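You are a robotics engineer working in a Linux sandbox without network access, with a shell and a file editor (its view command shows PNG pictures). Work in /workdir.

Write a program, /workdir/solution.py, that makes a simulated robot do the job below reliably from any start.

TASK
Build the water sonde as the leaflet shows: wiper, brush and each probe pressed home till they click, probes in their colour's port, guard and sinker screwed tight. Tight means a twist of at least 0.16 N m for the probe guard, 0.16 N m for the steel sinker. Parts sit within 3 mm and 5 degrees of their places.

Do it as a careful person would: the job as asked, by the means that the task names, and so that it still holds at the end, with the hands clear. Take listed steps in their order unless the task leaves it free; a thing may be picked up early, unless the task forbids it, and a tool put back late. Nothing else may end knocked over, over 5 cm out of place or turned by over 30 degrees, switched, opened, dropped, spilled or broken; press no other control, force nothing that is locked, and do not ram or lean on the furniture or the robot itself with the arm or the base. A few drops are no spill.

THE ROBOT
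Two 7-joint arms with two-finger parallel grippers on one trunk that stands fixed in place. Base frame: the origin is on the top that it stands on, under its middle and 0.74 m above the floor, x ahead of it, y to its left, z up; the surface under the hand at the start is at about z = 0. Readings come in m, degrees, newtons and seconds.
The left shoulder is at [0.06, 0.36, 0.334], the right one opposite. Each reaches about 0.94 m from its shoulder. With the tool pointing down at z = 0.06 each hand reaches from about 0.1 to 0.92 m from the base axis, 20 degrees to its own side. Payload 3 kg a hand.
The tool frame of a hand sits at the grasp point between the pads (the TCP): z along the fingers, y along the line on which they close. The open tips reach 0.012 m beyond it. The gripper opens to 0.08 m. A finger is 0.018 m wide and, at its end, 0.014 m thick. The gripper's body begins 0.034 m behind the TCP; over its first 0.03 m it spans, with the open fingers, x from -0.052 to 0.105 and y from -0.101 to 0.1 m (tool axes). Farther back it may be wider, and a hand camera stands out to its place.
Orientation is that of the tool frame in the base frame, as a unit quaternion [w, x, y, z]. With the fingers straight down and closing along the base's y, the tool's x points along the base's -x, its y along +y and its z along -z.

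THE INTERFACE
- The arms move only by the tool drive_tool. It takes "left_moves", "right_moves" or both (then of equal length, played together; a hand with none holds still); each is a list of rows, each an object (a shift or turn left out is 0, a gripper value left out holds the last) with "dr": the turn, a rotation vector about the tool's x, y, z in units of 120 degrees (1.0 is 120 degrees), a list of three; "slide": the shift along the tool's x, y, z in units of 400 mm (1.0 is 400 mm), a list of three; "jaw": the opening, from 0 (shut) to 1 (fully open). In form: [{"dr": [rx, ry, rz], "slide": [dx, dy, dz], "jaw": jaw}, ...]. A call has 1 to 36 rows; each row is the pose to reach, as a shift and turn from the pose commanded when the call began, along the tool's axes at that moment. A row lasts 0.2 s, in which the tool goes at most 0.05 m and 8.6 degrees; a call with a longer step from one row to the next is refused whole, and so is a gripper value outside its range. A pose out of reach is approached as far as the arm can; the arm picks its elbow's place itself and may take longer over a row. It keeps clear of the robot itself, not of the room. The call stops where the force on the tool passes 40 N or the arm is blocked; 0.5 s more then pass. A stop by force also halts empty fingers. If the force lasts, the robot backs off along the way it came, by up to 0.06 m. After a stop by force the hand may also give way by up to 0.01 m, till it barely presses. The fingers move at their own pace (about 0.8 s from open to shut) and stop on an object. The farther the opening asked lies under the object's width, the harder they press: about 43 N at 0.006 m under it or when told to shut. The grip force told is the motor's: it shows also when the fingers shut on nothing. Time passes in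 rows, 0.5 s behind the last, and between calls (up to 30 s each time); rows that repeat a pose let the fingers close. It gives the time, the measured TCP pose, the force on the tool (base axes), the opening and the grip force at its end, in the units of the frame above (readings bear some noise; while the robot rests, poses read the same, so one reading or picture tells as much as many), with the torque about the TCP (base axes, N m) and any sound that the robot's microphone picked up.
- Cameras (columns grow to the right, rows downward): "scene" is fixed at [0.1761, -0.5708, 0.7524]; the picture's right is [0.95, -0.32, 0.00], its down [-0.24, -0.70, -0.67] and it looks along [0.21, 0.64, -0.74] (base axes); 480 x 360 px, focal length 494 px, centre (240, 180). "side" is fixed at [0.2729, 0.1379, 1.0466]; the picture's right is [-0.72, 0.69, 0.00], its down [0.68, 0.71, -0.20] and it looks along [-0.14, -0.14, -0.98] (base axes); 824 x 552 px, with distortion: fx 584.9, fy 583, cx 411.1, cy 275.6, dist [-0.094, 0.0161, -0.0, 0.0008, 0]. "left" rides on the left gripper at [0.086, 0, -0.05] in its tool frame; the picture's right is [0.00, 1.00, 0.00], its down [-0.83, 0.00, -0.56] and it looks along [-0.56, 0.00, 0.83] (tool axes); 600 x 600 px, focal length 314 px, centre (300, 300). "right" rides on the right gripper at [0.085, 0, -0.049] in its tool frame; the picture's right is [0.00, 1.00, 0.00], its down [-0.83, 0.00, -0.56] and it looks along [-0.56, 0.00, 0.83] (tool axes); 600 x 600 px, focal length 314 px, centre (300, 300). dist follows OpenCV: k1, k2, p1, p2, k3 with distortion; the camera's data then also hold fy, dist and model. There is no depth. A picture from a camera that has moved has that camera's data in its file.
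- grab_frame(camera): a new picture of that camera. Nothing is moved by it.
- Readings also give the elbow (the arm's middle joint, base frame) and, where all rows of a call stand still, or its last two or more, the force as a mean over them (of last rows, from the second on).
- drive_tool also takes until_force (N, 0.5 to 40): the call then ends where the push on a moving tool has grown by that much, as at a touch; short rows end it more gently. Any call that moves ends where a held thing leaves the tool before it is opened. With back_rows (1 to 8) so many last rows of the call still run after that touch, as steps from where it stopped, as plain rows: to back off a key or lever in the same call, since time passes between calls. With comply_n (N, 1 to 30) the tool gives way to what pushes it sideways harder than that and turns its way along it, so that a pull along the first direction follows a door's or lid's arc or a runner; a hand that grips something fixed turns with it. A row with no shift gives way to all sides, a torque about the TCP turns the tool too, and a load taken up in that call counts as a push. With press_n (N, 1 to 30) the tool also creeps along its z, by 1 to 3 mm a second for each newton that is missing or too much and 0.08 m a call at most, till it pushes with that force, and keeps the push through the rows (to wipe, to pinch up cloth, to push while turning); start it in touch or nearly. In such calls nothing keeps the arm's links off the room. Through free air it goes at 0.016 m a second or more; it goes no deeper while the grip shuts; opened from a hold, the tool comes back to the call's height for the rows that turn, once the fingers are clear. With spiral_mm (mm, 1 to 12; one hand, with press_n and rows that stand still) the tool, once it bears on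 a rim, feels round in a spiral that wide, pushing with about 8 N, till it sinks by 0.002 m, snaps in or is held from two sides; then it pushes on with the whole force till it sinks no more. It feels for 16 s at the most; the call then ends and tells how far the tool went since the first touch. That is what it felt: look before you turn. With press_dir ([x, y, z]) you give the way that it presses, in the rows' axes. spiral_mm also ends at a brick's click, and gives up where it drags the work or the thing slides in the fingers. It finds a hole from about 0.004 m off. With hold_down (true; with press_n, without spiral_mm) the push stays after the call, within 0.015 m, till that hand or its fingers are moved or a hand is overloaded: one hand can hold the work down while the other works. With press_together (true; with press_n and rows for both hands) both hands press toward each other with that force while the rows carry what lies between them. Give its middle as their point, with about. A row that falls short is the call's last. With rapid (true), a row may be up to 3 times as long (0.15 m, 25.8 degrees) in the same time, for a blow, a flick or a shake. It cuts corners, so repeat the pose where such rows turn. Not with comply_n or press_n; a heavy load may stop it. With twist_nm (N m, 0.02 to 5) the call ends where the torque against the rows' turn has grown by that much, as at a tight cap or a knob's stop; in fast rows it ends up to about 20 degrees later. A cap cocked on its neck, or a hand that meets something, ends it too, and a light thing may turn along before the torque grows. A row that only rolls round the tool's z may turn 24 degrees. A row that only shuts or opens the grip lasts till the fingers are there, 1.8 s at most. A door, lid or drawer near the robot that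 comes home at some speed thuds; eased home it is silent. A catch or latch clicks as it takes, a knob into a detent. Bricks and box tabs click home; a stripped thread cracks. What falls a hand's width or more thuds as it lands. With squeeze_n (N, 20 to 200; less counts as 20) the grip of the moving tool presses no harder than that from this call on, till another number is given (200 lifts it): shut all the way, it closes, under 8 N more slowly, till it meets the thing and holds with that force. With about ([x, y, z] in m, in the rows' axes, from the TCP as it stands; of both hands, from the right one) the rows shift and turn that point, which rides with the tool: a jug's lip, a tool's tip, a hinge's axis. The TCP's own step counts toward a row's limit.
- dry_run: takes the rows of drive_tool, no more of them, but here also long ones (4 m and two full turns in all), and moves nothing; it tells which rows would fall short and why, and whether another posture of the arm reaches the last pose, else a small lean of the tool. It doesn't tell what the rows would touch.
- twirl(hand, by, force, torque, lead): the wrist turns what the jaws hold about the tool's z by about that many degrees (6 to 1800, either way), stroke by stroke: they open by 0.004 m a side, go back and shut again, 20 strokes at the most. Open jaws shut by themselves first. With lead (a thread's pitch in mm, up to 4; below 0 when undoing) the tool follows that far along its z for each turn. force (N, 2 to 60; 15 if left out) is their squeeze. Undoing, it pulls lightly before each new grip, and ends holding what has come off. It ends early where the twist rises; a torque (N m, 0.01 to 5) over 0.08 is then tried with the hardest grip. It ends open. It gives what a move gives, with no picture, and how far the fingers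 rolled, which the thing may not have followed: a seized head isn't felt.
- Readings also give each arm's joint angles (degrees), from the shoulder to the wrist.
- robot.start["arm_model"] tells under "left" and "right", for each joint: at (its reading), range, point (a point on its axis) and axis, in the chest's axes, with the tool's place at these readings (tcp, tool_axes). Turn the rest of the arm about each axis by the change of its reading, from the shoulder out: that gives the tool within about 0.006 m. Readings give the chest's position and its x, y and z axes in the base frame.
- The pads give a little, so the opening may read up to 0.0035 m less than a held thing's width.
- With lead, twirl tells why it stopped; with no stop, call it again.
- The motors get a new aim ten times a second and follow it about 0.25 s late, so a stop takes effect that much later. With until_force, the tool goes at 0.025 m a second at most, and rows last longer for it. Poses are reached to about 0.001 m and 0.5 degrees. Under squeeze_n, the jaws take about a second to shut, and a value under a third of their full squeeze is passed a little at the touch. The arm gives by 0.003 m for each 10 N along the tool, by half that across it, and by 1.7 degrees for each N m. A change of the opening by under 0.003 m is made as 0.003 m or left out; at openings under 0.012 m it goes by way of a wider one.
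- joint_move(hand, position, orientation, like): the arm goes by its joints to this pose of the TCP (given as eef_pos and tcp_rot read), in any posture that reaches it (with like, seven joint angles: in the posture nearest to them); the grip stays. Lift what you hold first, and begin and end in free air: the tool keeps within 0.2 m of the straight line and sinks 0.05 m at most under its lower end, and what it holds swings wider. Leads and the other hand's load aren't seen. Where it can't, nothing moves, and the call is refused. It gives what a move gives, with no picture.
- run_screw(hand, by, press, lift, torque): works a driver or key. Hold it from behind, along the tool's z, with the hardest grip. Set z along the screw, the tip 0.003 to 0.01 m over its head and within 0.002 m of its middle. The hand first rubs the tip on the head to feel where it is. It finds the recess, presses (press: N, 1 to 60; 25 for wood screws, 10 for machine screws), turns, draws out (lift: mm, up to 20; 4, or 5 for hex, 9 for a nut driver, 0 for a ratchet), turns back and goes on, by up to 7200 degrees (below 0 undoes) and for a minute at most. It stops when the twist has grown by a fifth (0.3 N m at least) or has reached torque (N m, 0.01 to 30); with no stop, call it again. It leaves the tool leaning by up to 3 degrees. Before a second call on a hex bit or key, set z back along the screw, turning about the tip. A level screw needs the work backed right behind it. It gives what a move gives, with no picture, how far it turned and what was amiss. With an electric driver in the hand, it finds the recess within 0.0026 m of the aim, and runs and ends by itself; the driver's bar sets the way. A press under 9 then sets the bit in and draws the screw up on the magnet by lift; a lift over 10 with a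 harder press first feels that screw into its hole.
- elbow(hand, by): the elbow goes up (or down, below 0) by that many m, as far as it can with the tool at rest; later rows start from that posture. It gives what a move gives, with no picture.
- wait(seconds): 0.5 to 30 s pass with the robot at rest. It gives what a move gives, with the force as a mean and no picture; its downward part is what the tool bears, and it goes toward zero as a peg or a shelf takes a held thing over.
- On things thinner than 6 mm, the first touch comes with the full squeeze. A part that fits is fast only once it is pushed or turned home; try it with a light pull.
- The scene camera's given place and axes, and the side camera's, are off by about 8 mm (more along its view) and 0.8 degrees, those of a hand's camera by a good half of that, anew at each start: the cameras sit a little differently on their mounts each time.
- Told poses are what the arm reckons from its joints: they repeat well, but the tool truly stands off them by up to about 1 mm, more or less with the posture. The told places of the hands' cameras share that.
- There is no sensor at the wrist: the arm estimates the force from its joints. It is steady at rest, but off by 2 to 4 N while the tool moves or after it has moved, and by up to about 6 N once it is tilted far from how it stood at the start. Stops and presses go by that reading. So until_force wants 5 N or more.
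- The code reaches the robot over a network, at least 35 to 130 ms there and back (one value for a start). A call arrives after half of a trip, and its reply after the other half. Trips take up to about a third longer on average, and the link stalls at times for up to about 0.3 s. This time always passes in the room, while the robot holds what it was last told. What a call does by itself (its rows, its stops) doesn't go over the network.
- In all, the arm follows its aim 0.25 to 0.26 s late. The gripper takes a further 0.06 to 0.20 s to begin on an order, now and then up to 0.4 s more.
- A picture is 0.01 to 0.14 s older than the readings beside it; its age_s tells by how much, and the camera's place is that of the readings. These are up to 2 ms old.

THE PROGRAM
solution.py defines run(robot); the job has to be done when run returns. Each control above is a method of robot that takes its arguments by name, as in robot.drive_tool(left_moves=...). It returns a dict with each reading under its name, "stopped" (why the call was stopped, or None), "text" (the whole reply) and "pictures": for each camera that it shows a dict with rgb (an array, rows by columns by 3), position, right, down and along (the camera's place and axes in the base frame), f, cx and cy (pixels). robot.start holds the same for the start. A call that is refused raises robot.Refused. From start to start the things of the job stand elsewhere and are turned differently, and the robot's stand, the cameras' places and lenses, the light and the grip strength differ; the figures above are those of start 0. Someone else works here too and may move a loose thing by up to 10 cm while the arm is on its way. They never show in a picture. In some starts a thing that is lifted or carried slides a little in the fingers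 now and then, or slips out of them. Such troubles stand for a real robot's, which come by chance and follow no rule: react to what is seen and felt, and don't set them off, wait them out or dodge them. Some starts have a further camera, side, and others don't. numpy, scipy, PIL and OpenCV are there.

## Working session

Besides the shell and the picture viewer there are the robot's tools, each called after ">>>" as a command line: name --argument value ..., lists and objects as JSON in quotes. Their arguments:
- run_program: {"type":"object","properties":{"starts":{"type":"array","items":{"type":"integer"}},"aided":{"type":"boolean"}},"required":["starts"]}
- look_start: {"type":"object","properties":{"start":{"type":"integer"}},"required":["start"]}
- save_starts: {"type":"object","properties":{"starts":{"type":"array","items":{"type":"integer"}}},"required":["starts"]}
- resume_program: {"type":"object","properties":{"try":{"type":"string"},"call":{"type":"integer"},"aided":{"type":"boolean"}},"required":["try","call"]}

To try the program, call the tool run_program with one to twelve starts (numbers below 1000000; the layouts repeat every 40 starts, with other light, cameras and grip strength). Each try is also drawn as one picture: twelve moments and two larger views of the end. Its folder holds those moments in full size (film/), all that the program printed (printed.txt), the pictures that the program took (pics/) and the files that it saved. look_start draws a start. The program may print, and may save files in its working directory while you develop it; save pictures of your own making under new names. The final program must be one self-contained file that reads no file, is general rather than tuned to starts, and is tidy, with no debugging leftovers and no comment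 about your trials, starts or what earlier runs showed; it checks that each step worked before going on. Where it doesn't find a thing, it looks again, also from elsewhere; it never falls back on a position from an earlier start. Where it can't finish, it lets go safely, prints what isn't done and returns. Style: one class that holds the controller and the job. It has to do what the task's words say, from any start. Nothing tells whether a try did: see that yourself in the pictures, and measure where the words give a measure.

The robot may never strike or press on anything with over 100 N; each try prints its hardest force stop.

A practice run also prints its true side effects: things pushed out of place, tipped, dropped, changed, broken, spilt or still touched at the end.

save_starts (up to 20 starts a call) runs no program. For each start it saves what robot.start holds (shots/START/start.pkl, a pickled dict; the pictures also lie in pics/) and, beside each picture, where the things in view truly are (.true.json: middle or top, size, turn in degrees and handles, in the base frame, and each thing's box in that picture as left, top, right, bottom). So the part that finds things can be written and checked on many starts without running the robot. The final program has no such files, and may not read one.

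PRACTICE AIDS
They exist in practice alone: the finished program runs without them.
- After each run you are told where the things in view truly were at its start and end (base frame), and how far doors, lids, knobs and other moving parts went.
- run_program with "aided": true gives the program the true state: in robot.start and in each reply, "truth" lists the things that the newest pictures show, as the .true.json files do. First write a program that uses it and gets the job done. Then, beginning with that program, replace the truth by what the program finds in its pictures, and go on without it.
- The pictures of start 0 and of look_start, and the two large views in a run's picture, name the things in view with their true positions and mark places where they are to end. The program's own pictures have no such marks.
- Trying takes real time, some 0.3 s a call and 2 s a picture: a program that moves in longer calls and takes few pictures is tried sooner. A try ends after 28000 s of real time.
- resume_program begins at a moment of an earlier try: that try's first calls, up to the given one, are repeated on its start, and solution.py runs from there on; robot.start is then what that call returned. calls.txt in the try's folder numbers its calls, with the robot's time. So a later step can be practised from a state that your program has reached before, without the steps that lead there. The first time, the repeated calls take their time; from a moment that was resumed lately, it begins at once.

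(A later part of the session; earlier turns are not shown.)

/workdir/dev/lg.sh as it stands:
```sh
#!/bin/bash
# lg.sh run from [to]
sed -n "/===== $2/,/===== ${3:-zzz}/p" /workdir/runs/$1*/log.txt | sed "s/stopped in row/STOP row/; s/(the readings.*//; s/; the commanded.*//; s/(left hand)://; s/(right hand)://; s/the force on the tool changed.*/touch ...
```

```bash
cd /workdir/runs && for r in "025_start45 guard" "025_start47 guard" "025_start52 sinker" "025_start41 brush guard"; do echo "#### $r"; W=260 ../dev/lg.sh $r | grep -vE "^(note|find)" | sed 's/F\[[^]]*\] Tz[^ ]* //; s/hand would fall short: row [0-9, ]*//' | head -26; done
```

```text
#### 025_start45 guard
===== guard after call 185
  #187 t319.7 r 10  p[0.3301 -0.1636 0.3306] g0.0802 q[46 -32 -8 148 -6 74 -3]
  #190 t321.8 r 6  p[0.2597 -0.0930 0.3303] g0.0802 q[52 -32 1 148 2 74 7]
plan guard 0 None 0.0s
plan guard 4 left tilt 80 w 0.0315 cost 9.4 0.8s
  #192 t325.1 r 3  p[0.2591 -0.0932 0.4501] g0.0802 q[52 -34 0 132 2 92 8]
  #193 t328.5 r JM  p[0.4908 -0.7225 0.4581] g0.0802 q[50 -0 -90 100 -0 80 0]
  #194 t332.3 l JM  p[0.2220 -0.2323 0.4499] g0.0802 q[66 17 13 78 -9 94 -30]
  #195 dry left (row 2: the arm would meet the other arm; short by 0.007 m and 0.0 degrees; another posture of the arm reaches the last pose)
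  #196 t333.3 l JM  p[0.2225 -0.2321 0.4501] g0.0802 q[66 17 13 78 -9 94 -30]
  #197 dry left (row 2: the arm would meet the other arm; short by 0.008 m and 0.0 degrees; another posture of the arm reaches the last pose)
RECOVER guard
  #199 t335.7 l 8  p[0.2200 -0.1984 0.3299] g0.0802 q[64 12 10 102 -2 76 4]
  #202 t337.5 l 5  p[0.2867 -0.1665 0.3304] g0.0802 q[60 10 8 104 -2 76 -3]
plan guard 0 None 0.0s
plan guard 4 left tilt -80 w 0.0315 cost 8.9 0.5s
  #204 dry left (row 21: the arm would meet the robots body; short by 0.001 m and 33.0 degrees; another posture of the arm reaches the last pose)
  #205 t340.7 l 3  p[0.2863 -0.1667 0.4496] g0.0802 q[59 9 9 88 -2 93 -4]
  #206 t346.1 l JM  p[0.2225 -0.2321 0.4497] g0.0802 q[40 22 47 78 -20 96 -203]
  #207 dry left (row 2: the arm would meet the other arm; short by 0.004 m and 0.0 degrees; another posture of the arm reaches the last pose)
RECOVER guard
  #208 dry left (row 3: the arm would meet the other arm; short by 0.005 m and 6.0 degrees; another posture of the arm reaches the last pose)
  #209 t351.9 l JM  p[0.2198 -0.1985 0.4505] g0.0802 q[55 12 21 85 -3 94 5]
  #211 t353.8 l 6  p[0.2206 -0.1970 0.3296] g0.0802 q[58 12 17 102 -3 76 4]
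  #214 t355.6 l 5  p[0.2866 -0.1676 0.3300] g0.0802 q[54 11 14 104 -3 76 -3]
plan guard 0 None 0.0s
#### 025_start47 guard
===== guard after call 233
  #235 t428.0 r 12  p[0.4077 -0.4420 0.3312] g0.0801 q[22 -32 -31 144 -16 75 7]
  #238 t430.3 r 6  p[0.4168 -0.3414 0.3295] g0.0801 q[27 -30 -22 145 -9 73 17]
plan guard 0 None 0.0s
plan guard 4 left tilt 55 w 0.0315 cost 7.7 0.9s
  #240 t433.5 r 3  p[0.4165 -0.3424 0.4506] g0.0801 q[28 -32 -20 129 -8 91 18]
  #241 t436.5 r JM  p[0.4909 -0.7224 0.4579] g0.0801 q[49 0 -90 100 0 80 -0]
  #242 dry left (row 20: the arm is stretched; short by 0.053 m and 332.0 degrees; another posture of the arm reaches the last pose)
  #243 dry left (row 20: the arm is stretched; short by 0.053 m and 332.0 degrees; another posture of the arm reaches the last pose)
RECOVER guard
  #244 t438.4 l JM  p[0.4915 0.7223 0.4575] g0.0218 q[52 -1 -91 100 -1 80 0]
  #245 t441.8 r JM  p[0.4084 -0.4438 0.4502] g0.0801 q[-7 -30 -5 129 -3 91 -5]
  #247 t443.9 r 6  p[0.4081 -0.4427 0.3296] g0.0801 q[-7 -27 -5 145 -4 73 -5]
  #250 t446.1 r 6  p[0.4186 -0.3441 0.3302] g0.0801 q[-1 -27 2 145 3 72 6]
plan guard 0 None 0.0s
plan guard 4 left tilt -55 w 0.0315 cost 7.7 0.8s
  #252 t449.4 r 3  p[0.4179 -0.3440 0.4506] g0.0801 q[-1 -30 2 129 2 90 6]
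  #253 t453.0 r JM  p[0.4910 -0.7219 0.4572] g0.0801 q[48 0 -88 100 1 80 -0]
  #254 dry left (row 25: the arm would meet the other arm; short by 0.155 m and 0.0 degrees; another posture of the arm reaches the last pose)
  #255 dry left (row 25: the arm would meet the other arm; short by 0.155 m and 0.0 degrees; another posture of the arm reaches the last pose)
RECOVER guard
  #256 t455.0 l JM  p[0.4914 0.7222 0.4571] g0.0218 q[52 -1 -91 100 -0 80 0]
  #257 t458.2 r JM  p[0.4088 -0.4427 0.4497] g0.0801 q[-7 -30 -4 129 -3 91 -5]
  #259 t460.2 r 6  p[0.4092 -0.4431 0.3302] g0.0801 q[-7 -27 -5 145 -4 73 -5]
  #262 t462.5 r 6  p[0.4186 -0.3435 0.3301] g0.0801 q[-1 -27 3 145 2 72 6]
plan guard 0 None 0.0s
#### 025_start52 sinker
===== sinker after call 294
  #295 t477.0 r 5  p[0.2914 0.1002 0.4497] g0.0472 q[-55 16 125 111 -14 79 -164]
  #296 t481.6 r JM  p[0.3684 -0.2329 0.4494] g0.0472 q[22 -34 1 132 -1 92 -8]
  #298 t483.9 r 6  p[0.3693 -0.2341 0.3305] g0.08 q[22 -32 1 148 -1 73 -8]
  #301 t485.9 r 6  p[0.3178 -0.1476 0.3303] g0.08 q[28 -32 10 148 6 74 2]
plan sinker 0 left tilt 0 w 0.042 cost 3.7 3.0s
  #303 t490.6 r 3  p[0.3172 -0.1478 0.4502] g0.08 q[27 -35 9 132 5 92 3]
  #304 t494.3 r JM  p[0.4911 -0.7223 0.4576] g0.08 q[53 -1 -92 100 -1 80 0]
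  #305 t499.7 l JM  p[0.2152 -0.2675 0.4496] g0.08 q[61 17 18 79 -5 84 -71]
  #306 dry left (row 3: the arm would meet the other arm; short by 0.015 m and 0.0 degrees; another posture of the arm reaches the last pose)
  #307 t500.6 l JM  p[0.2154 -0.2673 0.4496] g0.08 q[61 17 18 79 -5 84 -71]
  #308 dry left (row 3: the arm would meet the other arm; short by 0.018 m and 0.0 degrees; another posture of the arm reaches the last pose)
RECOVER sinker
  #309 dry left (row 8: the arm would meet the other arm; short by 0.008 m and 5.0 degrees; another posture of the arm reaches the last pose)
  #310 joint_move REFUSED it found no way there; nothing moved
RECOVER sinker
  #311 dry left (row 8: the arm would meet the other arm; short by 0.008 m and 5.0 degrees; another posture of the arm reaches the last pose)
  #312 joint_move REFUSED it found no way there; nothing moved
RECOVER sinker
  #313 dry left (row 8: the arm would meet the other arm; short by 0.008 m and 5.0 degrees; another posture of the arm reaches the last pose)
  #314 joint_move REFUSED it found no way there; nothing moved
RECOVER sinker
  #315 dry left (row 8: the arm would meet the other arm; short by 0.008 m and 5.0 degrees; another posture of the arm reaches the last pose)
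  #316 joint_move REFUSED it found no way there; nothing moved
RECOVER sinker
  #317 dry left (row 8: the arm would meet the other arm; short by 0.008 m and 5.0 degrees; another posture of the arm reaches the last pose)
#### 025_start41 brush guard
===== brush after call 180
  #181 t310.8 r JM {by: 0.014896742470537627} p[0.2806 0.0277 0.1988] g0.0219 q[141 -29 -82 144 -41 48 -201]
  #182 t312.6 r 6  p[0.2793 0.0280 0.4501] g0.0219 q[128 -39 -51 122 -30 86 -204]
  #183 t317.9 r JM  p[0.2529 -0.0881 0.4493] g0.0219 q[49 -34 5 132 1 92 -11]
  #185 t320.6 r 6  p[0.2543 -0.0876 0.3306] g0.0795 q[48 -32 6 148 2 73 -10]
  #188 t322.4 r 5  p[0.2204 -0.0431 0.3297] g0.0795 q[51 -29 11 145 5 73 -4]
plan brush 0 left tilt 12 w 0.014 cost 5.8 0.4s
  #190 t324.8 r 3  p[0.2203 -0.0424 0.4504] g0.0795 q[50 -31 10 129 4 91 -5]
  #191 t328.6 r JM  p[0.4911 -0.7221 0.4575] g0.0795 q[52 -1 -92 100 -1 80 0]
  #192 t332.6 l JM  p[0.1304 -0.2212 0.4500] g0.0801 q[59 -3 25 108 -2 64 16]
  #193 dry left (row 7: the arm would meet the other arm; short by 0.005 m and 0.0 degrees; no clear posture reaches the last pose from here; it does with th
  #194 t333.6 l JM  p[0.1307 -0.2211 0.4501] g0.0801 q[59 -3 25 108 -2 64 16]
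  #195 dry left (row 7: the arm would meet the other arm; short by 0.005 m and 0.0 degrees; no clear posture reaches the last pose from here; it does with th
RECOVER brush
  #197 t335.8 l 7  p[0.2206 -0.2276 0.3299] g0.0801 q[56 18 22 94 -8 79 -3]
  #200 t337.2 l 3  p[0.2197 -0.2149 0.3297] g0.0801 q[55 15 22 98 -7 77 -4]
plan brush 0 left tilt 0 w 0.068 cost 5.7 0.3s
  #202 dry left (row 18: the arm would meet the robots body; short by 0.006 m and 1.0 degrees; no clear posture reaches the last pose from here; it does with the tool turned by [-14.0, 6.0, 0.0] deg
  #203 t339.7 l 3  p[0.2201 -0.2144 0.4513] g0.0801 q[55 14 23 82 -7 95 -5]
  #204 t342.3 l JM  p[0.1319 -0.2178 0.4494] g0.0801 q[60 4 24 97 -1 80 -74]
  #205 dry left (row 10: the arm would meet the other arm; short by 0.005 m and 0.0 degrees; no clear posture reaches the last pose from here; it does with the tool t
RECOVER brush
  #207 t345.9 l 14  p[0.2208 -0.2238 0.3307] g0.0801 q[64 17 13 95 -5 79 -5]
  #210 t347.3 l 3  p[0.2202 -0.2116 0.3298] g0.0801 q[63 14 13 99 -4 77 -6]
plan brush 0 left tilt -12 w 0.014 cost 5.9 0.3s
  #212 dry left (row 18: the arm would meet the robots body; short by 0.018 m and 9.0 degrees; no clear posture reaches the last pose from here; it does with the tool turned by [-14.0, -6.0, 0.0] de
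```

```bash
cd /workdir && ls && wc -l src/*.py && cat src/head.py
```

```text
dev
mk.sh
mont.py
pics
rs.sh
runs
shots
solution.py
src
start0
tab.py
  189 src/head.py
  460 src/job.py
  233 src/move.py
  273 src/see.py
 1155 total
"""Builds the water sonde: wiper, five probes, brush, guard and sinker, in the leaflet's order.

The hand cameras find every thing by matching a model of it, and calibrate themselves on the
sonde's port rings. Each part is looked at again just before it is taken and while it is held,
is seated by touch, and is checked by its click, its height or its twist.
Poses are 4x4 matrices in the base frame; lengths are in metres and angles in degrees.
"""

import itertools
from operator import itemgetter
from types import SimpleNamespace as Record

import cv2
import numpy as np
from numpy.linalg import inv, norm
from scipy.optimize import least_squares, linear_sum_assignment, minimize
from scipy.spatial.transform import Rotation, Slerp

X, Y, Z = range(3)
first = itemgetter(0)


def shift(x=0.0, y=0.0, z=0.0):
    pose = np.eye(4)
    pose[:3, 3] = x, y, z
    return pose


def turn(axis, degrees):
    """The rotation about X, Y or Z; an array of angles gives an array of rotations."""
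    angle = np.radians(degrees)
    i, j = (axis + 1) % 3, (axis + 2) % 3
    pose = np.zeros(np.shape(angle) + (4, 4)) + np.eye(4)
    pose[..., i, i] = pose[..., j, j] = np.cos(angle)
    pose[..., j, i], pose[..., i, j] = np.sin(angle), -np.sin(angle)
    return pose


def motion(vector):
    """The pose made of a shift and a rotation vector in radians."""
    pose = shift(*vector[:3])
    pose[:3, :3] = cv2.Rodrigues(np.array(vector[3:], float))[0]
    return pose


def spin_of(pose):
    return Rotation.from_matrix(pose[:3, :3]).as_rotvec(degrees=True)


def place(pose, points):
    return np.asarray(points) @ pose[:3, :3].T + pose[:3, 3]


def bearing(vector):
    return np.degrees(np.arctan2(vector[1], vector[0]))


def wrap(degrees, middle=0.0):
    return (degrees - middle + 180) % 360 - 180 + middle


def pointing(position, yaw, tilt=0.0):
    """A tool pose with the fingers down, tipped by tilt away from the hand's camera."""
    return shift(*position) @ turn(Z, yaw) @ turn(Y, 180 - tilt)


def apart(pose, other):
    """How far one pose is from another, as a length and an angle."""
    change = inv(pose) @ other
    return norm(change[:3, 3]), norm(spin_of(change))


def piece(bottom, top, radius, weight=0.0, half=None, at=(0, 0)):
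    """An upright prism with rounded corners. Its weight tells how it looks: above 0 it shows
    the thing's cue, below 0 it does not, 0 leaves that open, and None is never drawn."""
    half = np.array(half or (radius, radius))
    angles = np.radians(np.arange(7.5, 360, 15))
    around = np.c_[np.cos(angles), np.sin(angles)]
    rim = np.sign(around) * (half - radius) + radius * around + at
    corners = np.vstack([np.c_[rim, np.full(len(rim), z)] for z in (bottom, top)])
    return Record(bottom=bottom, top=top, radius=radius, half=half, at=at, weight=weight, corners=corners)


def box_skin(low, high, spacing=0.014):
    """Points spread over the faces of a box."""
    axes = map(np.linspace, low, high, (np.subtract(high, low) / spacing).astype(int) + 2)
    points = np.array(list(itertools.product(*axes)))
    return points[(np.isclose(points, low) | np.isclose(points, high)).any(axis=1)]


def finger_skin(outline):
    """Points spread over a stretch of a finger that has this outline in the tool's y and z."""
    edges = np.linspace(outline, np.roll(outline, 1, axis=0), 4, endpoint=False).reshape(-1, 2)
    return np.array([(x, y, z) for x in (-0.009, 0, 0.009) for y, z in edges])


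def on_side(radius, length):
    """The pose of a thing that lies on its side with its middle over the origin."""
    return shift(-length / 2, 0, radius) @ turn(Y, 90)


# The robot. The left arm reads its odd joints mirrored.
SHOULDERS = {"left": np.array([0.06, 0.36, 0.334]), "right": np.array([0.06, -0.36, 0.334])}
MIRROR = {"left": np.array([-1, 1, -1, 1, -1, 1, -1]), "right": np.ones(7)}
UPPER_ARM, FOREARM, WRIST = np.array([[0.0825, 0, 0.316], [-0.0825, 0, 0.384], [-0.088, 0, 0.207]])
LIMITS = np.array([[-164, 164], [-99, 99], [-164, 164], [6, 174], [-164, 164], [-33, 179], [-209, 119]])
PARKED = np.array([60, 0, -100, 100, 0, 80, 0])
STROKE = {"left": (95, -190), "right": (-190, 95)}
FULL_OPENING, HIGH = 0.08, 0.45
FINGER = [finger_skin([(0, 0.010), (0.015, 0.010), (0.015, -0.006), (0, -0.006)]),
          finger_skin([(0.008, -0.006), (0.016, -0.006), (0.027, -0.022), (0.013, -0.022)]),
          finger_skin([(0.013, -0.022), (0.027, -0.022), (0.027, -0.036), (0.006, -0.036), (0.006, -0.029)])]
PALM = box_skin((-1, -0.101, -0.11), (1, 0.101, -0.034), (0.5, 0.01, 0.01))
PALM[:, X] *= 0.011 - 0.2 * PALM[:, Z]
PALM = np.vstack([PALM, box_skin((-0.053, -0.018, -0.096), (-0.032, 0.018, -0.049)),
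                  box_skin((0.075, -0.022, -0.095), (0.106, 0.022, -0.046)),
                  box_skin((0.035, -0.01, -0.105), (0.07, 0.01, -0.075)),
                  box_skin((-0.036, -0.088, -0.15), (0.036, 0.088, -0.11), 0.03),
                  box_skin((-0.042, -0.042, -0.28), (0.042, 0.042, -0.15), 0.04)])
FIXTURES = [(shift(), [piece(0, 0.05, 0.048), piece(0.04, 0.1, 0.005, half=(0.07, 0.028)),
                       piece(0, 1.2, 0.01, half=(0.035, 0.025))])]
FIXTURES += [(shift(*shoulder[:2]), [piece(0, 0.42, 0.075), piece(0, 0.02, 0.02, half=(0.09, 0.095), at=(-0.06, 0))])
             for shoulder in SHOULDERS.values()]

# The job. A part's origin is the middle of its foot, and z is up once it is built in.
HUES = {"red": (2, 0.3), "yellow": (42, 0.25), "green": (133, 0.12), "blue": (224, 0.3), "purple": (272, 0.12),
        "orange": (18, 0.35)}
COLOURS = ("red", "yellow", "green", "blue", "purple")
HEAD, PORT_CIRCLE, RACK_FOOT, THREAD_TURNS = 0.105, 0.029, 0.010, 3
RACK_CELLS = np.array([(x, y, RACK_FOOT) for x in (-0.05, 0, 0.05) for y in (-0.025, 0.025)])
UPRIGHT = np.eye(4)


def grip(height, width, spins=range(0, 360, 15), cost=0.0, aside=0.0, slack=0.016, rough=False):
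    """A place to hold a part, on its axis or aside of it, and the turns of the fingers that suit it.
    A rough grip only serves to move the part to a better place."""
    return Record(point=np.array([aside, 0, height]), width=width, opening=min(width + slack, FULL_OPENING),
                  spins=spins, cost=cost, rough=rough)


def part(cue, pieces, rests, grips, home, entry, lead=0.0, symmetry=0):
    """rests: the ways it can stand or lie; home: height of its foot when built in; entry: how
    far above that it meets its seat; lead: its thread's pitch; symmetry: 0 if it is round."""
    return Record(cue=cue, pieces=pieces, rests=rests, grips=grips, home=home, entry=entry,
                  lead=lead, symmetry=symmetry)


PARTS = {"wiper": part(
    "edges", [piece(0, 0.012, 0.004), piece(0.012, 0.074, 0.0075, 1), piece(0.074, 0.084, 0.003, 1)],
    [shift(z=RACK_FOOT), on_side(0.0075, 0.084)], [grip(0.062, 0.015), grip(0.070, 0.015, cost=1)], 0.093, 0.012)}
PARTS.update({f"{colour} probe": part(
    colour, [piece(0, 0.012, 0.004, -1), piece(0.012, 0.016, 0.007, -1), piece(0.016, 0.064, 0.007, 1),
             piece(0.064, 0.071, 0.007, -1), piece(0.071, 0.074, 0.0055, -1)],
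    [shift(z=RACK_FOOT), on_side(0.007, 0.080)], [grip(0.056, 0.014), grip(0.066, 0.014, cost=1)], 0.093, 0.012)
    for colour in COLOURS})
RACKED = tuple(PARTS)
PARTS["brush"] = part(
    "orange", [piece(0, 0.006, 0.001, -1, (0.033, 0.004)), piece(0.006, 0.015, 0.001, 1, (0.034, 0.006)),
               piece(0.006, 0.0155, 0.007, 1)],
    [UPRIGHT],
    [grip(0.0145, 0.014, (0, 180)), grip(0.0145, 0.068, (90, 270), 2)]
    + [grip(0.0145, 0.013, (0, 25, 45, 135, 155, 180, 205, 225, 315, 335), 3, aside, 0.03, True)
       for aside in (-0.022, 0, 0.022)], 0.168, 0.009, symmetry=180)
PARTS["guard"] = part(
    "dark", [piece(0, 0.020, 0.0425, 0.7), piece(0.020, 0.095, 0.0425, 0.25), piece(0.095, 0.101, 0.0425, 1),
             piece(0.101, 0.119, 0.016, 2), piece(0.119, 0.131, 0.004)],
    [UPRIGHT, on_side(0.0425, 0.11)],
    [grip(0.118, 0.0315)] + [grip(height, 0.0125, (0, 180), 3, -0.038, rough=True) for height in (0.04, 0.072)],
    0.0955, 0.0095, lead=0.0015)
PARTS["sinker"] = part(
    "edges", [piece(0, 0.02, 0.021, 1), piece(0.0199, 0.02, 0.021, 1), piece(0.0219, 0.022, 0.019, 1)],
    [UPRIGHT], [grip(0.016, 0.042), grip(0.022, 0.042, cost=1.5)], 0.214, 0.0125, lead=0.00125)

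MODELS = dict(PARTS)
MODELS.update({f"{colour} ring": Record(
    cue=colour, pieces=[piece(0, 0.0001, 0.008, 1), piece(0.0001, 0.0002, 0.005, -1)],
    rests=[shift(z=HEAD)], symmetry=0) for colour in COLOURS})
MODELS["sonde"] = Record(pieces=[piece(0, 0.006, 0.001, half=(0.06, 0.07)), piece(0.006, 0.035, 0.05),
                                 piece(0.006, 0.035, 0.002, None, (0.012, 0.018), (0.057, -0.007)),
                                 piece(0.035, HEAD, 0.039)])
MODELS["rack"] = Record(pieces=[piece(0, 0.022, 0.001, half=(0.075, 0.05))])
MODELS["leaflet"] = Record(
    cue="cream", pieces=[piece(0, 0.305, 0.001, 1, (0.002, 0.21))], rests=[turn(Y, 30)], symmetry=360)
MODELS["easel"] = Record(pieces=[piece(0, 0.05 * k, 0.001, None, (0.195 - 0.029 * k, 0.21)) for k in range(1, 6)])

SURVEY = {"left": (0.22, 0.0), "right": (-0.5, -0.26, -0.02)}
CALIBRATION = ((0, 0.25, 0.0), (80, 0.17, 0.01), (0, 0.17, -0.02), (-85, 0.24, 0.03), (-170, 0.18, 0.0))
TILTS = [sign * tilt for tilt in (12, 25, 35, 45, 55, 67, 80, 92, 110, 135) for sign in (1, -1)] + [0]
HOVER, TWIST, ATTEMPTS, WORKSPACE, SEEN, EASY, WORST = 0.05, 0.3, 6, 0.48, 0.2, 9, 18
```

```bash
cd /workdir && cat src/move.py
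```

```text
class SondeBuilder:
    """Drives one arm at a time, with the other one parked, and builds the sonde with it."""

    def __init__(self, robot):
        self.robot, self.reply = robot, robot.start
        self.troubles = (RuntimeError, robot.Refused)
        self.hand = self.held = None
        self.clicked = False
        self.things, self.built, self.lost = {}, [], set()
        self.seats, self.ports, self.casts, self.failed_grasps = {}, {}, {}, []
        self.corrections = {hand: np.eye(4) for hand in SHOULDERS}
        self.mounts = {hand: inv(self.tool(hand)) @ self.told_camera(robot.start["pictures"][hand])
                       for hand in SHOULDERS}

    def read(self, name, hand=None):
        return np.array(self.reply[f"{hand or self.hand}_{name}"])

    def tool(self, hand=None):
        pose = shift(*self.read("eef_pos", hand))
        pose[:3, :3] = Rotation.from_quat(np.roll(self.read("tcp_rot", hand), -1)).as_matrix()
        return pose

    # ---------------------------------------------------------------- the arm and its room

    @staticmethod
    def links(hand, joints):
        """The poses of the elbow, the wrist and the tool for one set of joint readings or many."""
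        q = (joints * MIRROR[hand]).T
        elbow = shift(*SHOULDERS[hand]) @ turn(Z, q[0]) @ turn(Y, q[1]) @ turn(Z, q[2]) @ shift(*UPPER_ARM)
        wrist = elbow @ turn(Y, q[3]) @ shift(*FOREARM)
        return elbow, wrist, wrist @ turn(Z, q[4]) @ turn(Y, q[5]) @ shift(*WRIST) @ turn(Z, q[6])

    @staticmethod
    def postures(hand, tool):
        """The joint readings that put the tool at this pose, for every few degrees of the last joint."""
        q7 = np.arange(*LIMITS[6], 3.0) * MIRROR[hand][6]
        wrist = tool @ turn(Z, -q7) @ shift(*-WRIST)
        reach = np.einsum("nji,nj->in", wrist[:, :3, :3], wrist[:, :3, 3] - SHOULDERS[hand])
        upper, fore, found = norm(UPPER_ARM), norm(FOREARM), []
        with np.errstate(invalid="ignore"):
            bend = np.arccos((norm(reach, axis=0) ** 2 - upper ** 2 - fore ** 2) / (2 * upper * fore))
            q4 = np.degrees(bend) + bearing(UPPER_ARM[[Z, X]]) - bearing(FOREARM[[Z, X]])
            chord = (turn(Y, -q4)[:, :3, :3] @ UPPER_ARM + FOREARM).T
            swing = np.degrees(np.arccos(chord[Z] / np.hypot(reach[X], reach[Z])))
            for side, lean in itertools.product((1, -1), repeat=2):
                q6 = side * swing - bearing(reach[[Z, X]])
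                q5 = bearing(chord) - bearing(np.einsum("nij,jn->in", turn(Y, q6)[:, :3, :3], reach))
                arm = wrist @ turn(Y, -q6) @ turn(Z, -q5) @ turn(Y, -q4)
                q2 = lean * np.degrees(np.arccos(arm[:, Z, Z]))
                q1, q3 = bearing(lean * arm[:, :2, Z].T), bearing((-lean * arm[:, Z, X], lean * arm[:, Z, Y]))
                found.append(np.column_stack([q1, q2, q3, q4, q5, q6, q7]))
            joints = wrap(np.vstack(found) * MIRROR[hand], LIMITS.mean(axis=1))
            return joints[((joints > LIMITS[:, 0] + 3) & (joints < LIMITS[:, 1] - 3)).all(axis=1)]

    def strain(self, hand, joints):
        """How awkward postures are: near limits, twisted, with a low elbow or with links near things."""
        margins = np.minimum(joints - LIMITS[:, 0], LIMITS[:, 1] - joints)
        elbow, wrist, _ = (pose[:, :3, 3] for pose in self.links(hand, joints))
        room = self.distance(np.linspace(elbow, wrist, 5).reshape(-1, 3)).reshape(5, -1).min(axis=0)
        room = np.minimum(room, wrist[:, Z])
        return ((np.maximum(20 - margins, 0) ** 2).sum(axis=1) / 100 + (np.maximum(0.09 - room, 0) / 0.015) ** 2
                + (joints[:, 0] / 150) ** 2 + (joints[:, 2] / 70) ** 2 + (joints[:, 4] / 80) ** 4
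                + (np.maximum(20 - joints[:, 5], 0) / 10) ** 2 + 3 * (0.66 - elbow[:, Z]))

    def posture(self, hand, tool):
        """The easiest way to hold the tool at this pose, as (strain, joint readings)."""
        joints = self.postures(hand, tool)
        if not len(joints):
            return np.inf, None
        strains = self.strain(hand, joints)
        return strains.min(), joints[strains.argmin()]

    @staticmethod
    def fingers(gap):
        return [(points + [0, gap / 2, 0]) * [1, side, 1] for points in FINGER for side in (1, -1)]

    def body(self, gap):
        """Points on the hand and on what it holds, in the tool's frame."""
        load = [place(inv(self.held.pose), p.corners) for p in PARTS[self.held.name].pieces] if self.held else []
        return np.vstack([PALM] + self.fingers(gap) + load)

    @staticmethod
    def distance_to(solids, points):
        """For each point, the distance to the nearest of the (pose, pieces); 0.2 at most."""
        nearest = np.full(len(points), 0.2)
        for pose, pieces in solids:
            local = place(inv(pose), points)
            near = np.abs(local[:, :2]).max(axis=1) < 0.15 + max(p.half.max() for p in pieces)
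            x, y, z = local[near].T
            for p in pieces:
                dx, dy = np.abs([x - p.at[X], y - p.at[Y]]) - p.half[:, None] + p.radius
                side = np.hypot(np.maximum(dx, 0), np.maximum(dy, 0)) - p.radius
                end = np.maximum(p.bottom - z, z - p.top)
                nearest[near] = np.minimum(nearest[near], np.hypot(np.maximum(side, 0), np.maximum(end, 0)))
        return nearest

    def distance(self, points, skip=(), fixtures=FIXTURES):
        things = [(pose, MODELS[name].pieces) for name, pose in self.things.items() if name not in skip]
        return self.distance_to(things + list(fixtures), points)

    # ---------------------------------------------------------------- moving

    def moves(self, changes, opening=None):
        """The working hand's rows for changes that are each a shift and a rotation vector in the tool's axes."""
        rows = [{"slide": [float(v) / 0.4 for v in row[:3]], "dr": [float(v) / 120 for v in row[3:]]}
                for row in changes]
        if opening is not None:
            rows[0]["jaw"] = float(min(opening / FULL_OPENING, 1))
        return {f"{self.hand}_moves": rows}

    def drive(self, changes, opening=None, **options):
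        """Plays rows and returns why the robot stopped, if it did."""
        self.reply = self.robot.drive_tool(**self.moves(changes, opening), **options)
        self.clicked |= any(sound in str(self.reply.get("heard")) for sound in ("snap", "click"))
        if self.held and opening is None and not self.holds(self.held.grip):
            raise RuntimeError("it slipped out of the fingers")
        return self.reply["stopped"]

    def holds(self, hold):
        return abs(self.read("finger_gap") - hold.width) < 0.0045

    def set_jaws(self, opening):
        self.drive(np.zeros((1, 6)), opening)

    def change_to(self, pose):
        change = inv(self.tool()) @ pose
        return np.r_[change[:3, 3], spin_of(change)]

    def follow(self, *legs, opening=None):
        """Moves through free air along lists of poses, with a short rest at the end of each."""
        path, last = [], self.tool()
        for leg in legs:
            poses = np.array([last, *leg])
            steps = [max(np.divide(apart(a, b), (0.044, 7.5))) + 1e-6 for a, b in zip(poses, poses[1:])]
            marks = np.r_[0, np.cumsum(steps)]
            stops = np.linspace(0, marks[-1], int(marks[-1]) + 2)[1:]
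            rows = np.tile(np.eye(4), (len(stops), 1, 1))
            rows[:, :3, :3] = Slerp(marks, Rotation.from_matrix(poses[:, :3, :3]))(stops).as_matrix()
            rows[:, :3, 3] = np.column_stack([np.interp(stops, marks, poses[:, axis, 3]) for axis in range(3)])
            path += [*rows] + [poses[-1]] * int(len(rows) > 1 and leg is not legs[-1])
            last = poses[-1]
        for start in range(0, len(path), 22):
            changes = [self.change_to(pose) for pose in path[start:start + 22]]
            if norm(changes[0][:3]) > 0.0495 or norm(changes[0][3:]) > 8.5:
                return False
            stopped = self.drive(changes, opening)
            if stopped:
                raise RuntimeError(stopped)
        return max(np.divide(apart(self.tool(), last), (0.004, 2))) < 1

    def rise(self, height):
        if self.tool()[Z, 3] < height - 0.005:
            self.follow([shift(z=height - self.tool()[Z, 3]) @ self.tool()])

    def swing(self, joints):
        """Moves by the joints, high above everything."""
        self.rise(HIGH)
        tool = self.links(self.hand, joints)[2]
        rotation = np.roll(Rotation.from_matrix(tool[:3, :3]).as_quat(), 1)
        self.reply = self.robot.joint_move(hand=self.hand, position=tool[:3, 3].tolist(),
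                                           orientation=rotation.tolist(), like=np.float64(joints).tolist())

    def relax(self):
        """Brings the elbow back up when it has drifted into an awkward posture."""
        now = self.read("joint angles")
        strain, joints = self.posture(self.hand, self.tool())
        if self.strain(self.hand, now[None])[0] > strain + 0.8:
            rise = np.diff(self.links(self.hand, np.array([now, joints]))[0][:, Z, 3])[0]
            if rise > 0.005:
                self.reply = self.robot.elbow(hand=self.hand, by=float(rise))

    def use(self, hand):
        """Makes this the working hand and parks the other one."""
        if hand != self.hand:
            self.hand = next(other for other in SHOULDERS if other != hand)
            self.swing(PARKED)
            self.hand = hand

    def route(self, target, joints):
        """Up, across as the joints would go but high enough to clear everything, and down."""
        across = self.links(self.hand, np.linspace(self.read("joint angles"), joints, 24))[2]
        across[0], across[-1] = self.tool(), target
        body = self.body(max(self.read("finger_gap"), 0.03))
        for height in np.arange(across[:, Z, 3].min(), 0.7, 0.02):
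            across[:, Z, 3] = np.maximum(across[:, Z, 3], height)
            points = np.vstack([place(pose, body) for pose in across])
            if min(points[:, Z].min() - 0.02, self.distance(points, fixtures=()).min()) > 0.016:
                break
        return across[:1], across[1:], [target]

    def can_follow(self, poses):
        reply = self.robot.dry_run(**self.moves([self.change_to(pose) for pose in poses]))
        return "fall short" not in reply["text"]

    def travel(self, target, opening=None, depth=0.0):
        """Goes over everything to the target, in a posture from which the tool can sink by depth."""
        lowest = shift(z=-depth) @ target
        joints = self.posture(self.hand, lowest)[1]
        if joints is not None:
            self.relax()
            above = self.postures(self.hand, shift(z=max(HIGH - target[Z, 3], 0)) @ target)
            twisted = np.abs(joints - self.read("joint angles"))[[2, 4]].max() > 70
            for by_joints in (twisted, True):
                if by_joints and len(above):
                    self.swing(above[norm(above - joints, axis=1).argmin()])
                legs = self.route(target, joints)
                if self.can_follow([*np.vstack(legs), lowest]) and self.follow(*legs, opening=opening):
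                    return
        raise RuntimeError("a pose is out of reach")

    def reach(self, target, force=7):
        """Moves slowly straight to the target or until something is touched, and tells whether it was."""
        change = self.change_to(target)
        count = min(int(max(norm(change[:3]) / 0.004, norm(change[3:]) / 4)) + 1, 36)
        return bool(self.drive(np.linspace(0, change, count + 1)[1:], until_force=force))

    def lower(self, depth, force=7):
        return self.reach(shift(z=-depth) @ self.tool(), force)

    def press(self, force, rows, **options):
        """Pushes straight down with this force."""
        down = -self.tool()[Z, :3]
        self.drive(np.zeros((rows, 6)), press_n=force, press_dir=down.tolist(), **options)

    def roll(self, degrees, step=23.0, lead=0.0, **options):
        """Turns the tool about its z, following a thread's lead, and returns how far it went."""
        count = min(int(abs(degrees) / step) + 1, 36)
        degrees = np.clip(degrees, -step * count, step * count)
        before = self.tool()
        stopped = self.drive(np.linspace(0, [0, 0, lead * degrees / 360, 0, 0, degrees], count + 1)[1:], **options)
        return wrap(bearing((inv(before) @ self.tool())[:2, X]), degrees / 2), stopped
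```

```bash
cd /workdir && cat src/see.py
```

```text
    # ---------------------------------------------------------------- seeing

    def look(self):
        """Takes a picture with the working hand's camera."""
        picture = self.robot.grab_frame(camera=self.hand)["pictures"][self.hand]
        return self.make_view(picture, self.hand, self.read("finger_gap"))

    @staticmethod
    def told_camera(picture):
        pose = shift(*picture["position"])
        axes = np.column_stack([picture["right"], picture["down"], picture["along"]])
        pose[:3, :3] = Rotation.from_matrix(axes).as_matrix()
        return pose

    def make_view(self, picture, hand, gap):
        """A picture without colour cast, with the fingers masked and the table's brightness mapped."""
        told = self.told_camera(picture)
        view = Record(hand=hand, told=told, tool=told @ inv(self.mounts[hand]), f=picture["f"],
                      centre=np.array([picture["cx"], picture["cy"]]) - 0.5, cues={})
        rgb = cv2.GaussianBlur(picture["rgb"].astype(np.float32), (0, 0), 0.7) + 2
        hidden = np.zeros(rgb.shape[:2], np.uint8)
        palm = np.array([(x, y, -0.0325) for x in (-0.032, 0.032) for y in (-0.101, 0.101)])
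        for points in self.fingers(gap) + [palm]:
            outline = self.project(view, place(view.tool, points))
            cv2.fillConvexPoly(hidden, cv2.convexHull(outline.round().astype(np.int32)), 1)
        margin = 5 if hand in self.seats else 25
        view.clear = cv2.dilate(hidden, np.ones((margin, margin), np.uint8)) == 0

        grey = rgb.mean(axis=2)
        plain = view.clear & (np.abs(grey - cv2.blur(grey, (9, 9))) < 0.04 * grey)
        plain &= (grey > 0.6 * np.median(grey[plain])) & (rgb.max(axis=2) < 250)
        cast = self.casts.setdefault(hand, np.median(rgb[plain] / grey[plain, None], axis=0))
        view.rgb = rgb / cast
        view.grey = view.rgb.mean(axis=2)
        share = plain.astype(np.float32)
        view.light = ((cv2.blur(share * view.grey, (151, 151)) + 0.02 * np.median(view.grey[plain]))
                      / (cv2.blur(share, (151, 151)) + 0.02))
        return view

    def camera(self, view):
        return view.told @ self.corrections[view.hand]

    def project(self, view, points):
        local = place(inv(self.camera(view)), points)
        return local[..., :2] / np.maximum(local[..., 2:], 0.005) * view.f + view.centre

    @staticmethod
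    def sample(image, pixels):
        return cv2.remap(image, pixels.astype(np.float32), None, cv2.INTER_LINEAR)

    @staticmethod
    def cue(view, name):
        """Where the view shows a colour: 1 for yes, -1 for no and 0 behind the fingers.
        The cue 'edges' is the gradient of the log brightness instead."""
        if name not in view.cues:
            red, green, blue = cv2.split(view.rgb)
            if name == "edges":
                level = cv2.GaussianBlur(np.log(view.grey + 0.1 * view.light), (0, 0), 0.8)
                view.cues[name] = np.dstack(np.gradient(level)[::-1]) * view.clear[..., None]
                return view.cues[name]
            if name == "dark":
                value = (0.45 - view.grey / view.light) / 0.12
            elif name == "cream":
                warmth = cv2.blur((red - blue) / (red + blue), (3, 3))
                value = np.minimum((warmth - 0.022) / 0.012, (view.grey / view.light - 0.6) / 0.1)
                value = cv2.morphologyEx(value, cv2.MORPH_CLOSE, np.ones((5, 5), np.uint8))
            else:
                hue, saturation = HUES[name]
                chroma = (red - (green + blue) / 2 + 0.866j * (green - blue)) * np.exp(-1j * np.radians(hue))
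                strength = (chroma.real - 2 * np.abs(chroma.imag)).astype(np.float32)
                peak = cv2.dilate(strength, np.ones((5, 5), np.uint8))
                value = 4 * strength / np.maximum(peak, saturation * view.grey + 0.06 * view.light) - 2
            view.cues[name] = (np.clip(value, -1, 1) * view.clear).astype(np.float32)
        return view.cues[name]

    def outlines(self, view, model, pose):
        """The pieces of a model as (weight, polygon in the picture), from far to near."""
        height = place(inv(pose), self.camera(view)[:3, 3])[Z]
        drawn = [p for p in model.pieces if p.weight is not None]
        if not drawn:
            return []
        drawn.sort(key=lambda p: -abs(height - (p.bottom + p.top) / 2))
        pixels = self.project(view, place(pose, [p.corners for p in drawn])).astype(np.float32)
        return [(p.weight, cv2.convexHull(corners)[:, 0]) for p, corners in zip(drawn, pixels)]

    def edge_matcher(self, view, model):
        """A function that rates how well the view's edges run along the model's outline at a pose."""
        slopes = self.cue(view, "edges")

        def match(pose):
            values = []
            for weight, outline in self.outlines(view, model, pose):
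                if weight > 0:
                    loop = np.vstack([outline, outline[:1]])
                    along = np.r_[0, np.cumsum(norm(np.diff(loop, axis=0), axis=1))]
                    stops = np.linspace(0, along[-1], 48, endpoint=False)
                    points = np.column_stack([np.interp(stops, along, side) for side in loop.T])
                    tangent = np.roll(points, -1, axis=0) - np.roll(points, 1, axis=0)
                    tangent /= norm(tangent, axis=1, keepdims=True) + 1e-9
                    slope = self.sample(slopes, points[None])[0]
                    across = np.abs(slope[:, 0] * tangent[:, 1] - slope[:, 1] * tangent[:, 0])
                    lengthwise = np.abs((slope * tangent).sum(axis=1))
                    values.append(np.mean((across - lengthwise) / (across + lengthwise + 0.03)))
            return np.mean(values)

        return match

    def area_matcher(self, view, name, pose, reach):
        """A function that rates how well the model covers its colour at poses within reach of this one.
        A dark thing is also rated by the sharpness of its silhouette, which its shadow lacks."""
        model, eye, middle = MODELS[name], self.camera(view)[:3, 3], self.middle(name, pose)
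        pixels = np.vstack([outline for _, outline in self.outlines(view, model, pose)]).clip(-100, 700)
        band = 2 + 0.08 * np.ptp(pixels, axis=0).min()
        border = band + reach * view.f / norm(middle - eye)
        corner = pixels.min(axis=0) - border
        extent = pixels.max(axis=0) + border - corner
        scale = min(4, 220 / extent.max())
        size = tuple(int(side) + 1 for side in extent * scale)

        def polygon(outline):
            return np.round((outline - corner) * scale * 16).astype(np.int32)

        def cut_out(cue):
            window = cv2.warpAffine(self.cue(view, cue), np.c_[scale * np.eye(2), -scale * corner], size)
            for other, where in self.things.items():
                centre = self.middle(other, where)
                if other != name and norm((centre - eye)[:2]) < norm((middle - eye)[:2]) and 2 * centre[Z] > middle[Z]:
                    for _, outline in self.outlines(view, MODELS[other], where):
                        cv2.fillConvexPoly(window, polygon(outline), 0, shift=4)
            return window

        colour, outflow = cut_out(model.cue), None
        if model.cue == "dark":
            slopes = cut_out("edges")
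            slopes /= norm(slopes, axis=2, keepdims=True) + 0.06
            outflow = np.gradient(slopes[..., 0], axis=1) + np.gradient(slopes[..., 1], axis=0)

        def match(trial):
            canvas = np.zeros(colour.shape, np.float32)
            polygons = [(weight, polygon(outline)) for weight, outline in self.outlines(view, model, trial)]
            cv2.polylines(canvas, [points for _, points in polygons], True, -1, int(2 * band * scale) + 1, shift=4)
            for weight, points in polygons:
                cv2.fillConvexPoly(canvas, points, weight, shift=4)
            inside, outside = np.maximum(canvas, 0), np.maximum(-canvas, 0)
            area = (np.vdot(inside, colour) / (inside.sum() + 1) - np.vdot(outside, colour) / (outside.sum() + 1)) / 2
            if outflow is None:
                return area
            girth = cv2.arcLength(cv2.convexHull(np.vstack([points for _, points in polygons])), True) / 16
            return 0.3 * area + 0.7 * outflow[canvas >= 0.1].sum() / girth

        return match

    def rater(self, name, pose, views, reach):
        """A function that rates from 0 to 1 how well poses near this one fit the views that show it."""
        model, matchers, shown = MODELS[name], [], 0
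        corners = place(pose, [p.corners for p in model.pieces if p.weight and p.weight > 0])
        for view in views:
            share = self.sample(view.clear.astype(np.float32), self.project(view, corners)).mean()
            if share > 0.1:
                shown += share
                matchers.append(self.edge_matcher(view, model) if model.cue == "edges"
                                else self.area_matcher(view, name, pose, reach))
        return lambda trial: sum(match(trial) for match in matchers) / max(shown, min(len(views), 1.5))

    def middle(self, name, pose=None):
        return place(self.things[name] if pose is None else pose, (0, 0, MODELS[name].pieces[-1].top / 2))

    def rate(self, name, pose, views):
        return self.rater(name, pose, views, 0)(pose)

    def fit(self, name, pose, views, reach, pivot=None, freedoms=None, stiffness=0.0):
        """Refines a pose against the views and returns (rating, pose). The pose moves by the listed
        freedoms (three shifts, three turns) of the pivot frame; by default it slides on the table."""
        model = MODELS[name]
        corners = np.vstack([p.corners for p in model.pieces])
        if pivot is None:
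            pivot = shift(*place(pose, corners).mean(axis=0))
            freedoms = [0, 1] if pose[Z, Z] > 0.99 and not model.symmetry else [0, 1, 5]
        units = np.where(np.array(freedoms) < 3, 1, 2 / np.ptp(corners, axis=0).max())
        rate, local = self.rater(name, pose, views, 2 * reach), inv(pivot) @ pose

        def moved(values):
            vector = np.zeros(6)
            vector[freedoms] = values * units
            return pivot @ motion(vector) @ local

        def loss(values):
            return stiffness * (values @ values) - rate(moved(values))

        count = len(freedoms)
        steps = np.linspace(-reach, reach, 9 if model.cue == "edges" else 3)
        values = min((np.r_[a, b, np.zeros(count - 2)] for a in steps for b in steps), key=loss)
        for size in (steps[1] - steps[0]) * np.array([0.5, 0.15]):
            simplex = values + np.vstack([np.zeros(count), size * np.eye(count)])
            result = minimize(loss, values, method="Nelder-Mead", options=dict(
                initial_simplex=simplex, xatol=size / 20, fatol=1, maxfev=50 * count))
            values = result.x
        return -result.fun, moved(values)

    @staticmethod
    def grid(centre, radius, step, height):
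        offsets = np.arange(-radius, radius + step / 2, step)
        x, y = np.meshgrid(centre[X] + offsets, centre[Y] + offsets)
        return np.dstack([x, y, np.full_like(x, height)])

    @staticmethod
    def peaks(evidence, points, spacing, count):
        """The grid points of the highest local maxima."""
        kernel = np.ones((2 * int(spacing) + 3,) * 2, np.uint8)
        tops = (evidence >= cv2.dilate(evidence, kernel)) & (evidence > np.median(evidence) + 1e-3)
        return points[tops][np.argsort(-evidence[tops])[:count]]

    def seeds(self, name, rest, views, centre, radius):
        """Places near the centre where the views agree that such a thing might lie."""
        model = MODELS[name]
        corners = place(rest, np.vstack([p.corners for p in model.pieces if p.weight and p.weight > 0]))
        size = np.sort(np.ptp(corners, axis=0))[1]
        if model.cue == "edges":
            step, face = 0.0015, model.pieces[-1]
            points = self.grid(centre, radius, step, corners[:, Z].max())
            evidence = np.zeros(points.shape[:2], np.float32)
            for view in views:
                level = self.sample(np.log(view.grey + 0.1 * view.light), self.project(view, points))
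                slope = np.nan_to_num(np.dstack(np.gradient(level)[::-1]))
                for angle in np.radians(np.arange(0, 360, 20)):
                    ray = np.array([np.cos(angle), np.sin(angle)], np.float32)
                    across, lengthwise = np.abs(slope @ ray), np.abs(slope @ (ray[::-1] * np.float32([-1, 1])))
                    evidence += cv2.warpAffine((across - lengthwise) / (across + lengthwise + 0.03),
                                               np.c_[np.eye(2), -ray * face.radius / step], evidence.shape)
        else:
            step = max(0.002, size / 20)
            points = self.grid(centre, radius, step, corners[:, Z].mean())
            evidence = np.mean([np.maximum(self.sample(self.cue(view, model.cue), self.project(view, points)), 0)
                                for view in views], axis=0) ** 2
        evidence[norm(points[..., :2] - centre[:2], axis=2) > radius] = 0
        evidence[evidence > 0] *= self.is_free(name, points[evidence > 0])
        if model.cue != "edges":
            evidence = cv2.GaussianBlur(evidence, (0, 0), size / step / 3)
        return [shift(*(seed - corners.mean(axis=0))[:2]) for seed in self.peaks(evidence, points, size / step / 2, 6)]

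    def is_free(self, name, points):
        """Which points are where a thing of this name can be: not inside another, nor behind the robot."""
        return (self.distance(points, (name, "rack")) > 0) & (points[:, X] > 0.03) | name.endswith("ring")

    def ends(self, name, pose, views):
        """For a lying thing, the best place along its axis as it is, and the best one end for end."""
        length = MODELS[name].pieces[-1].top
        rate = self.rater(name, pose, views, length / 2)
        return [max((pose @ shift(z=along) @ way for along in np.linspace(-0.35, 0.35, 29) * length), key=rate)
                for way in (UPRIGHT, shift(z=length) @ turn(X, 180))]

    def find(self, name, views, centre, radius, rests=None):
        """The best (rating, pose) for a thing that rests within radius of the centre."""
        model, found = MODELS[name], [(0.0, None)]
        corners = np.vstack([p.corners for p in model.pieces])
        core = 0.8 * corners + 0.2 * corners.mean(axis=0)
        size = np.sort(np.ptp(corners, axis=0))
        reach = min(size[1] / 3, 0.012)
        for rest in rests or model.rests:
            yaws = range(0, model.symmetry if rest[Z, Z] > 0.99 else 360, 20) or [0]
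            steps = np.array([-1, 0, 1]) * size[1] / 5 if size[1] > 0.05 else [0]
            middle, guesses = shift(*self.middle(name, rest)[:2]), []
            for seed in self.seeds(name, rest, views, np.asarray(centre), radius):
                rate = self.rater(name, seed @ rest, views, size[2] / 2)
                for yaw in yaws:
                    poses = [shift(x, y) @ seed @ middle @ turn(Z, yaw) @ inv(middle) @ rest for x in steps for y in steps]
                    guesses.append(max(((rate(pose), pose) for pose in poses), key=first))
            fits = [self.fit(name, guess, views, reach) for _, guess in sorted(guesses, key=first)[-5:]]
            if fits and abs(rest[Z, Z]) < 0.9:
                fits += [self.fit(name, guess, views, reach / 3) for guess in self.ends(name, max(fits, key=first)[1], views)]
            found += [(rating * self.is_free(name, place(pose, core)).all(), pose) for rating, pose in fits]
        return max(found, key=first)
```

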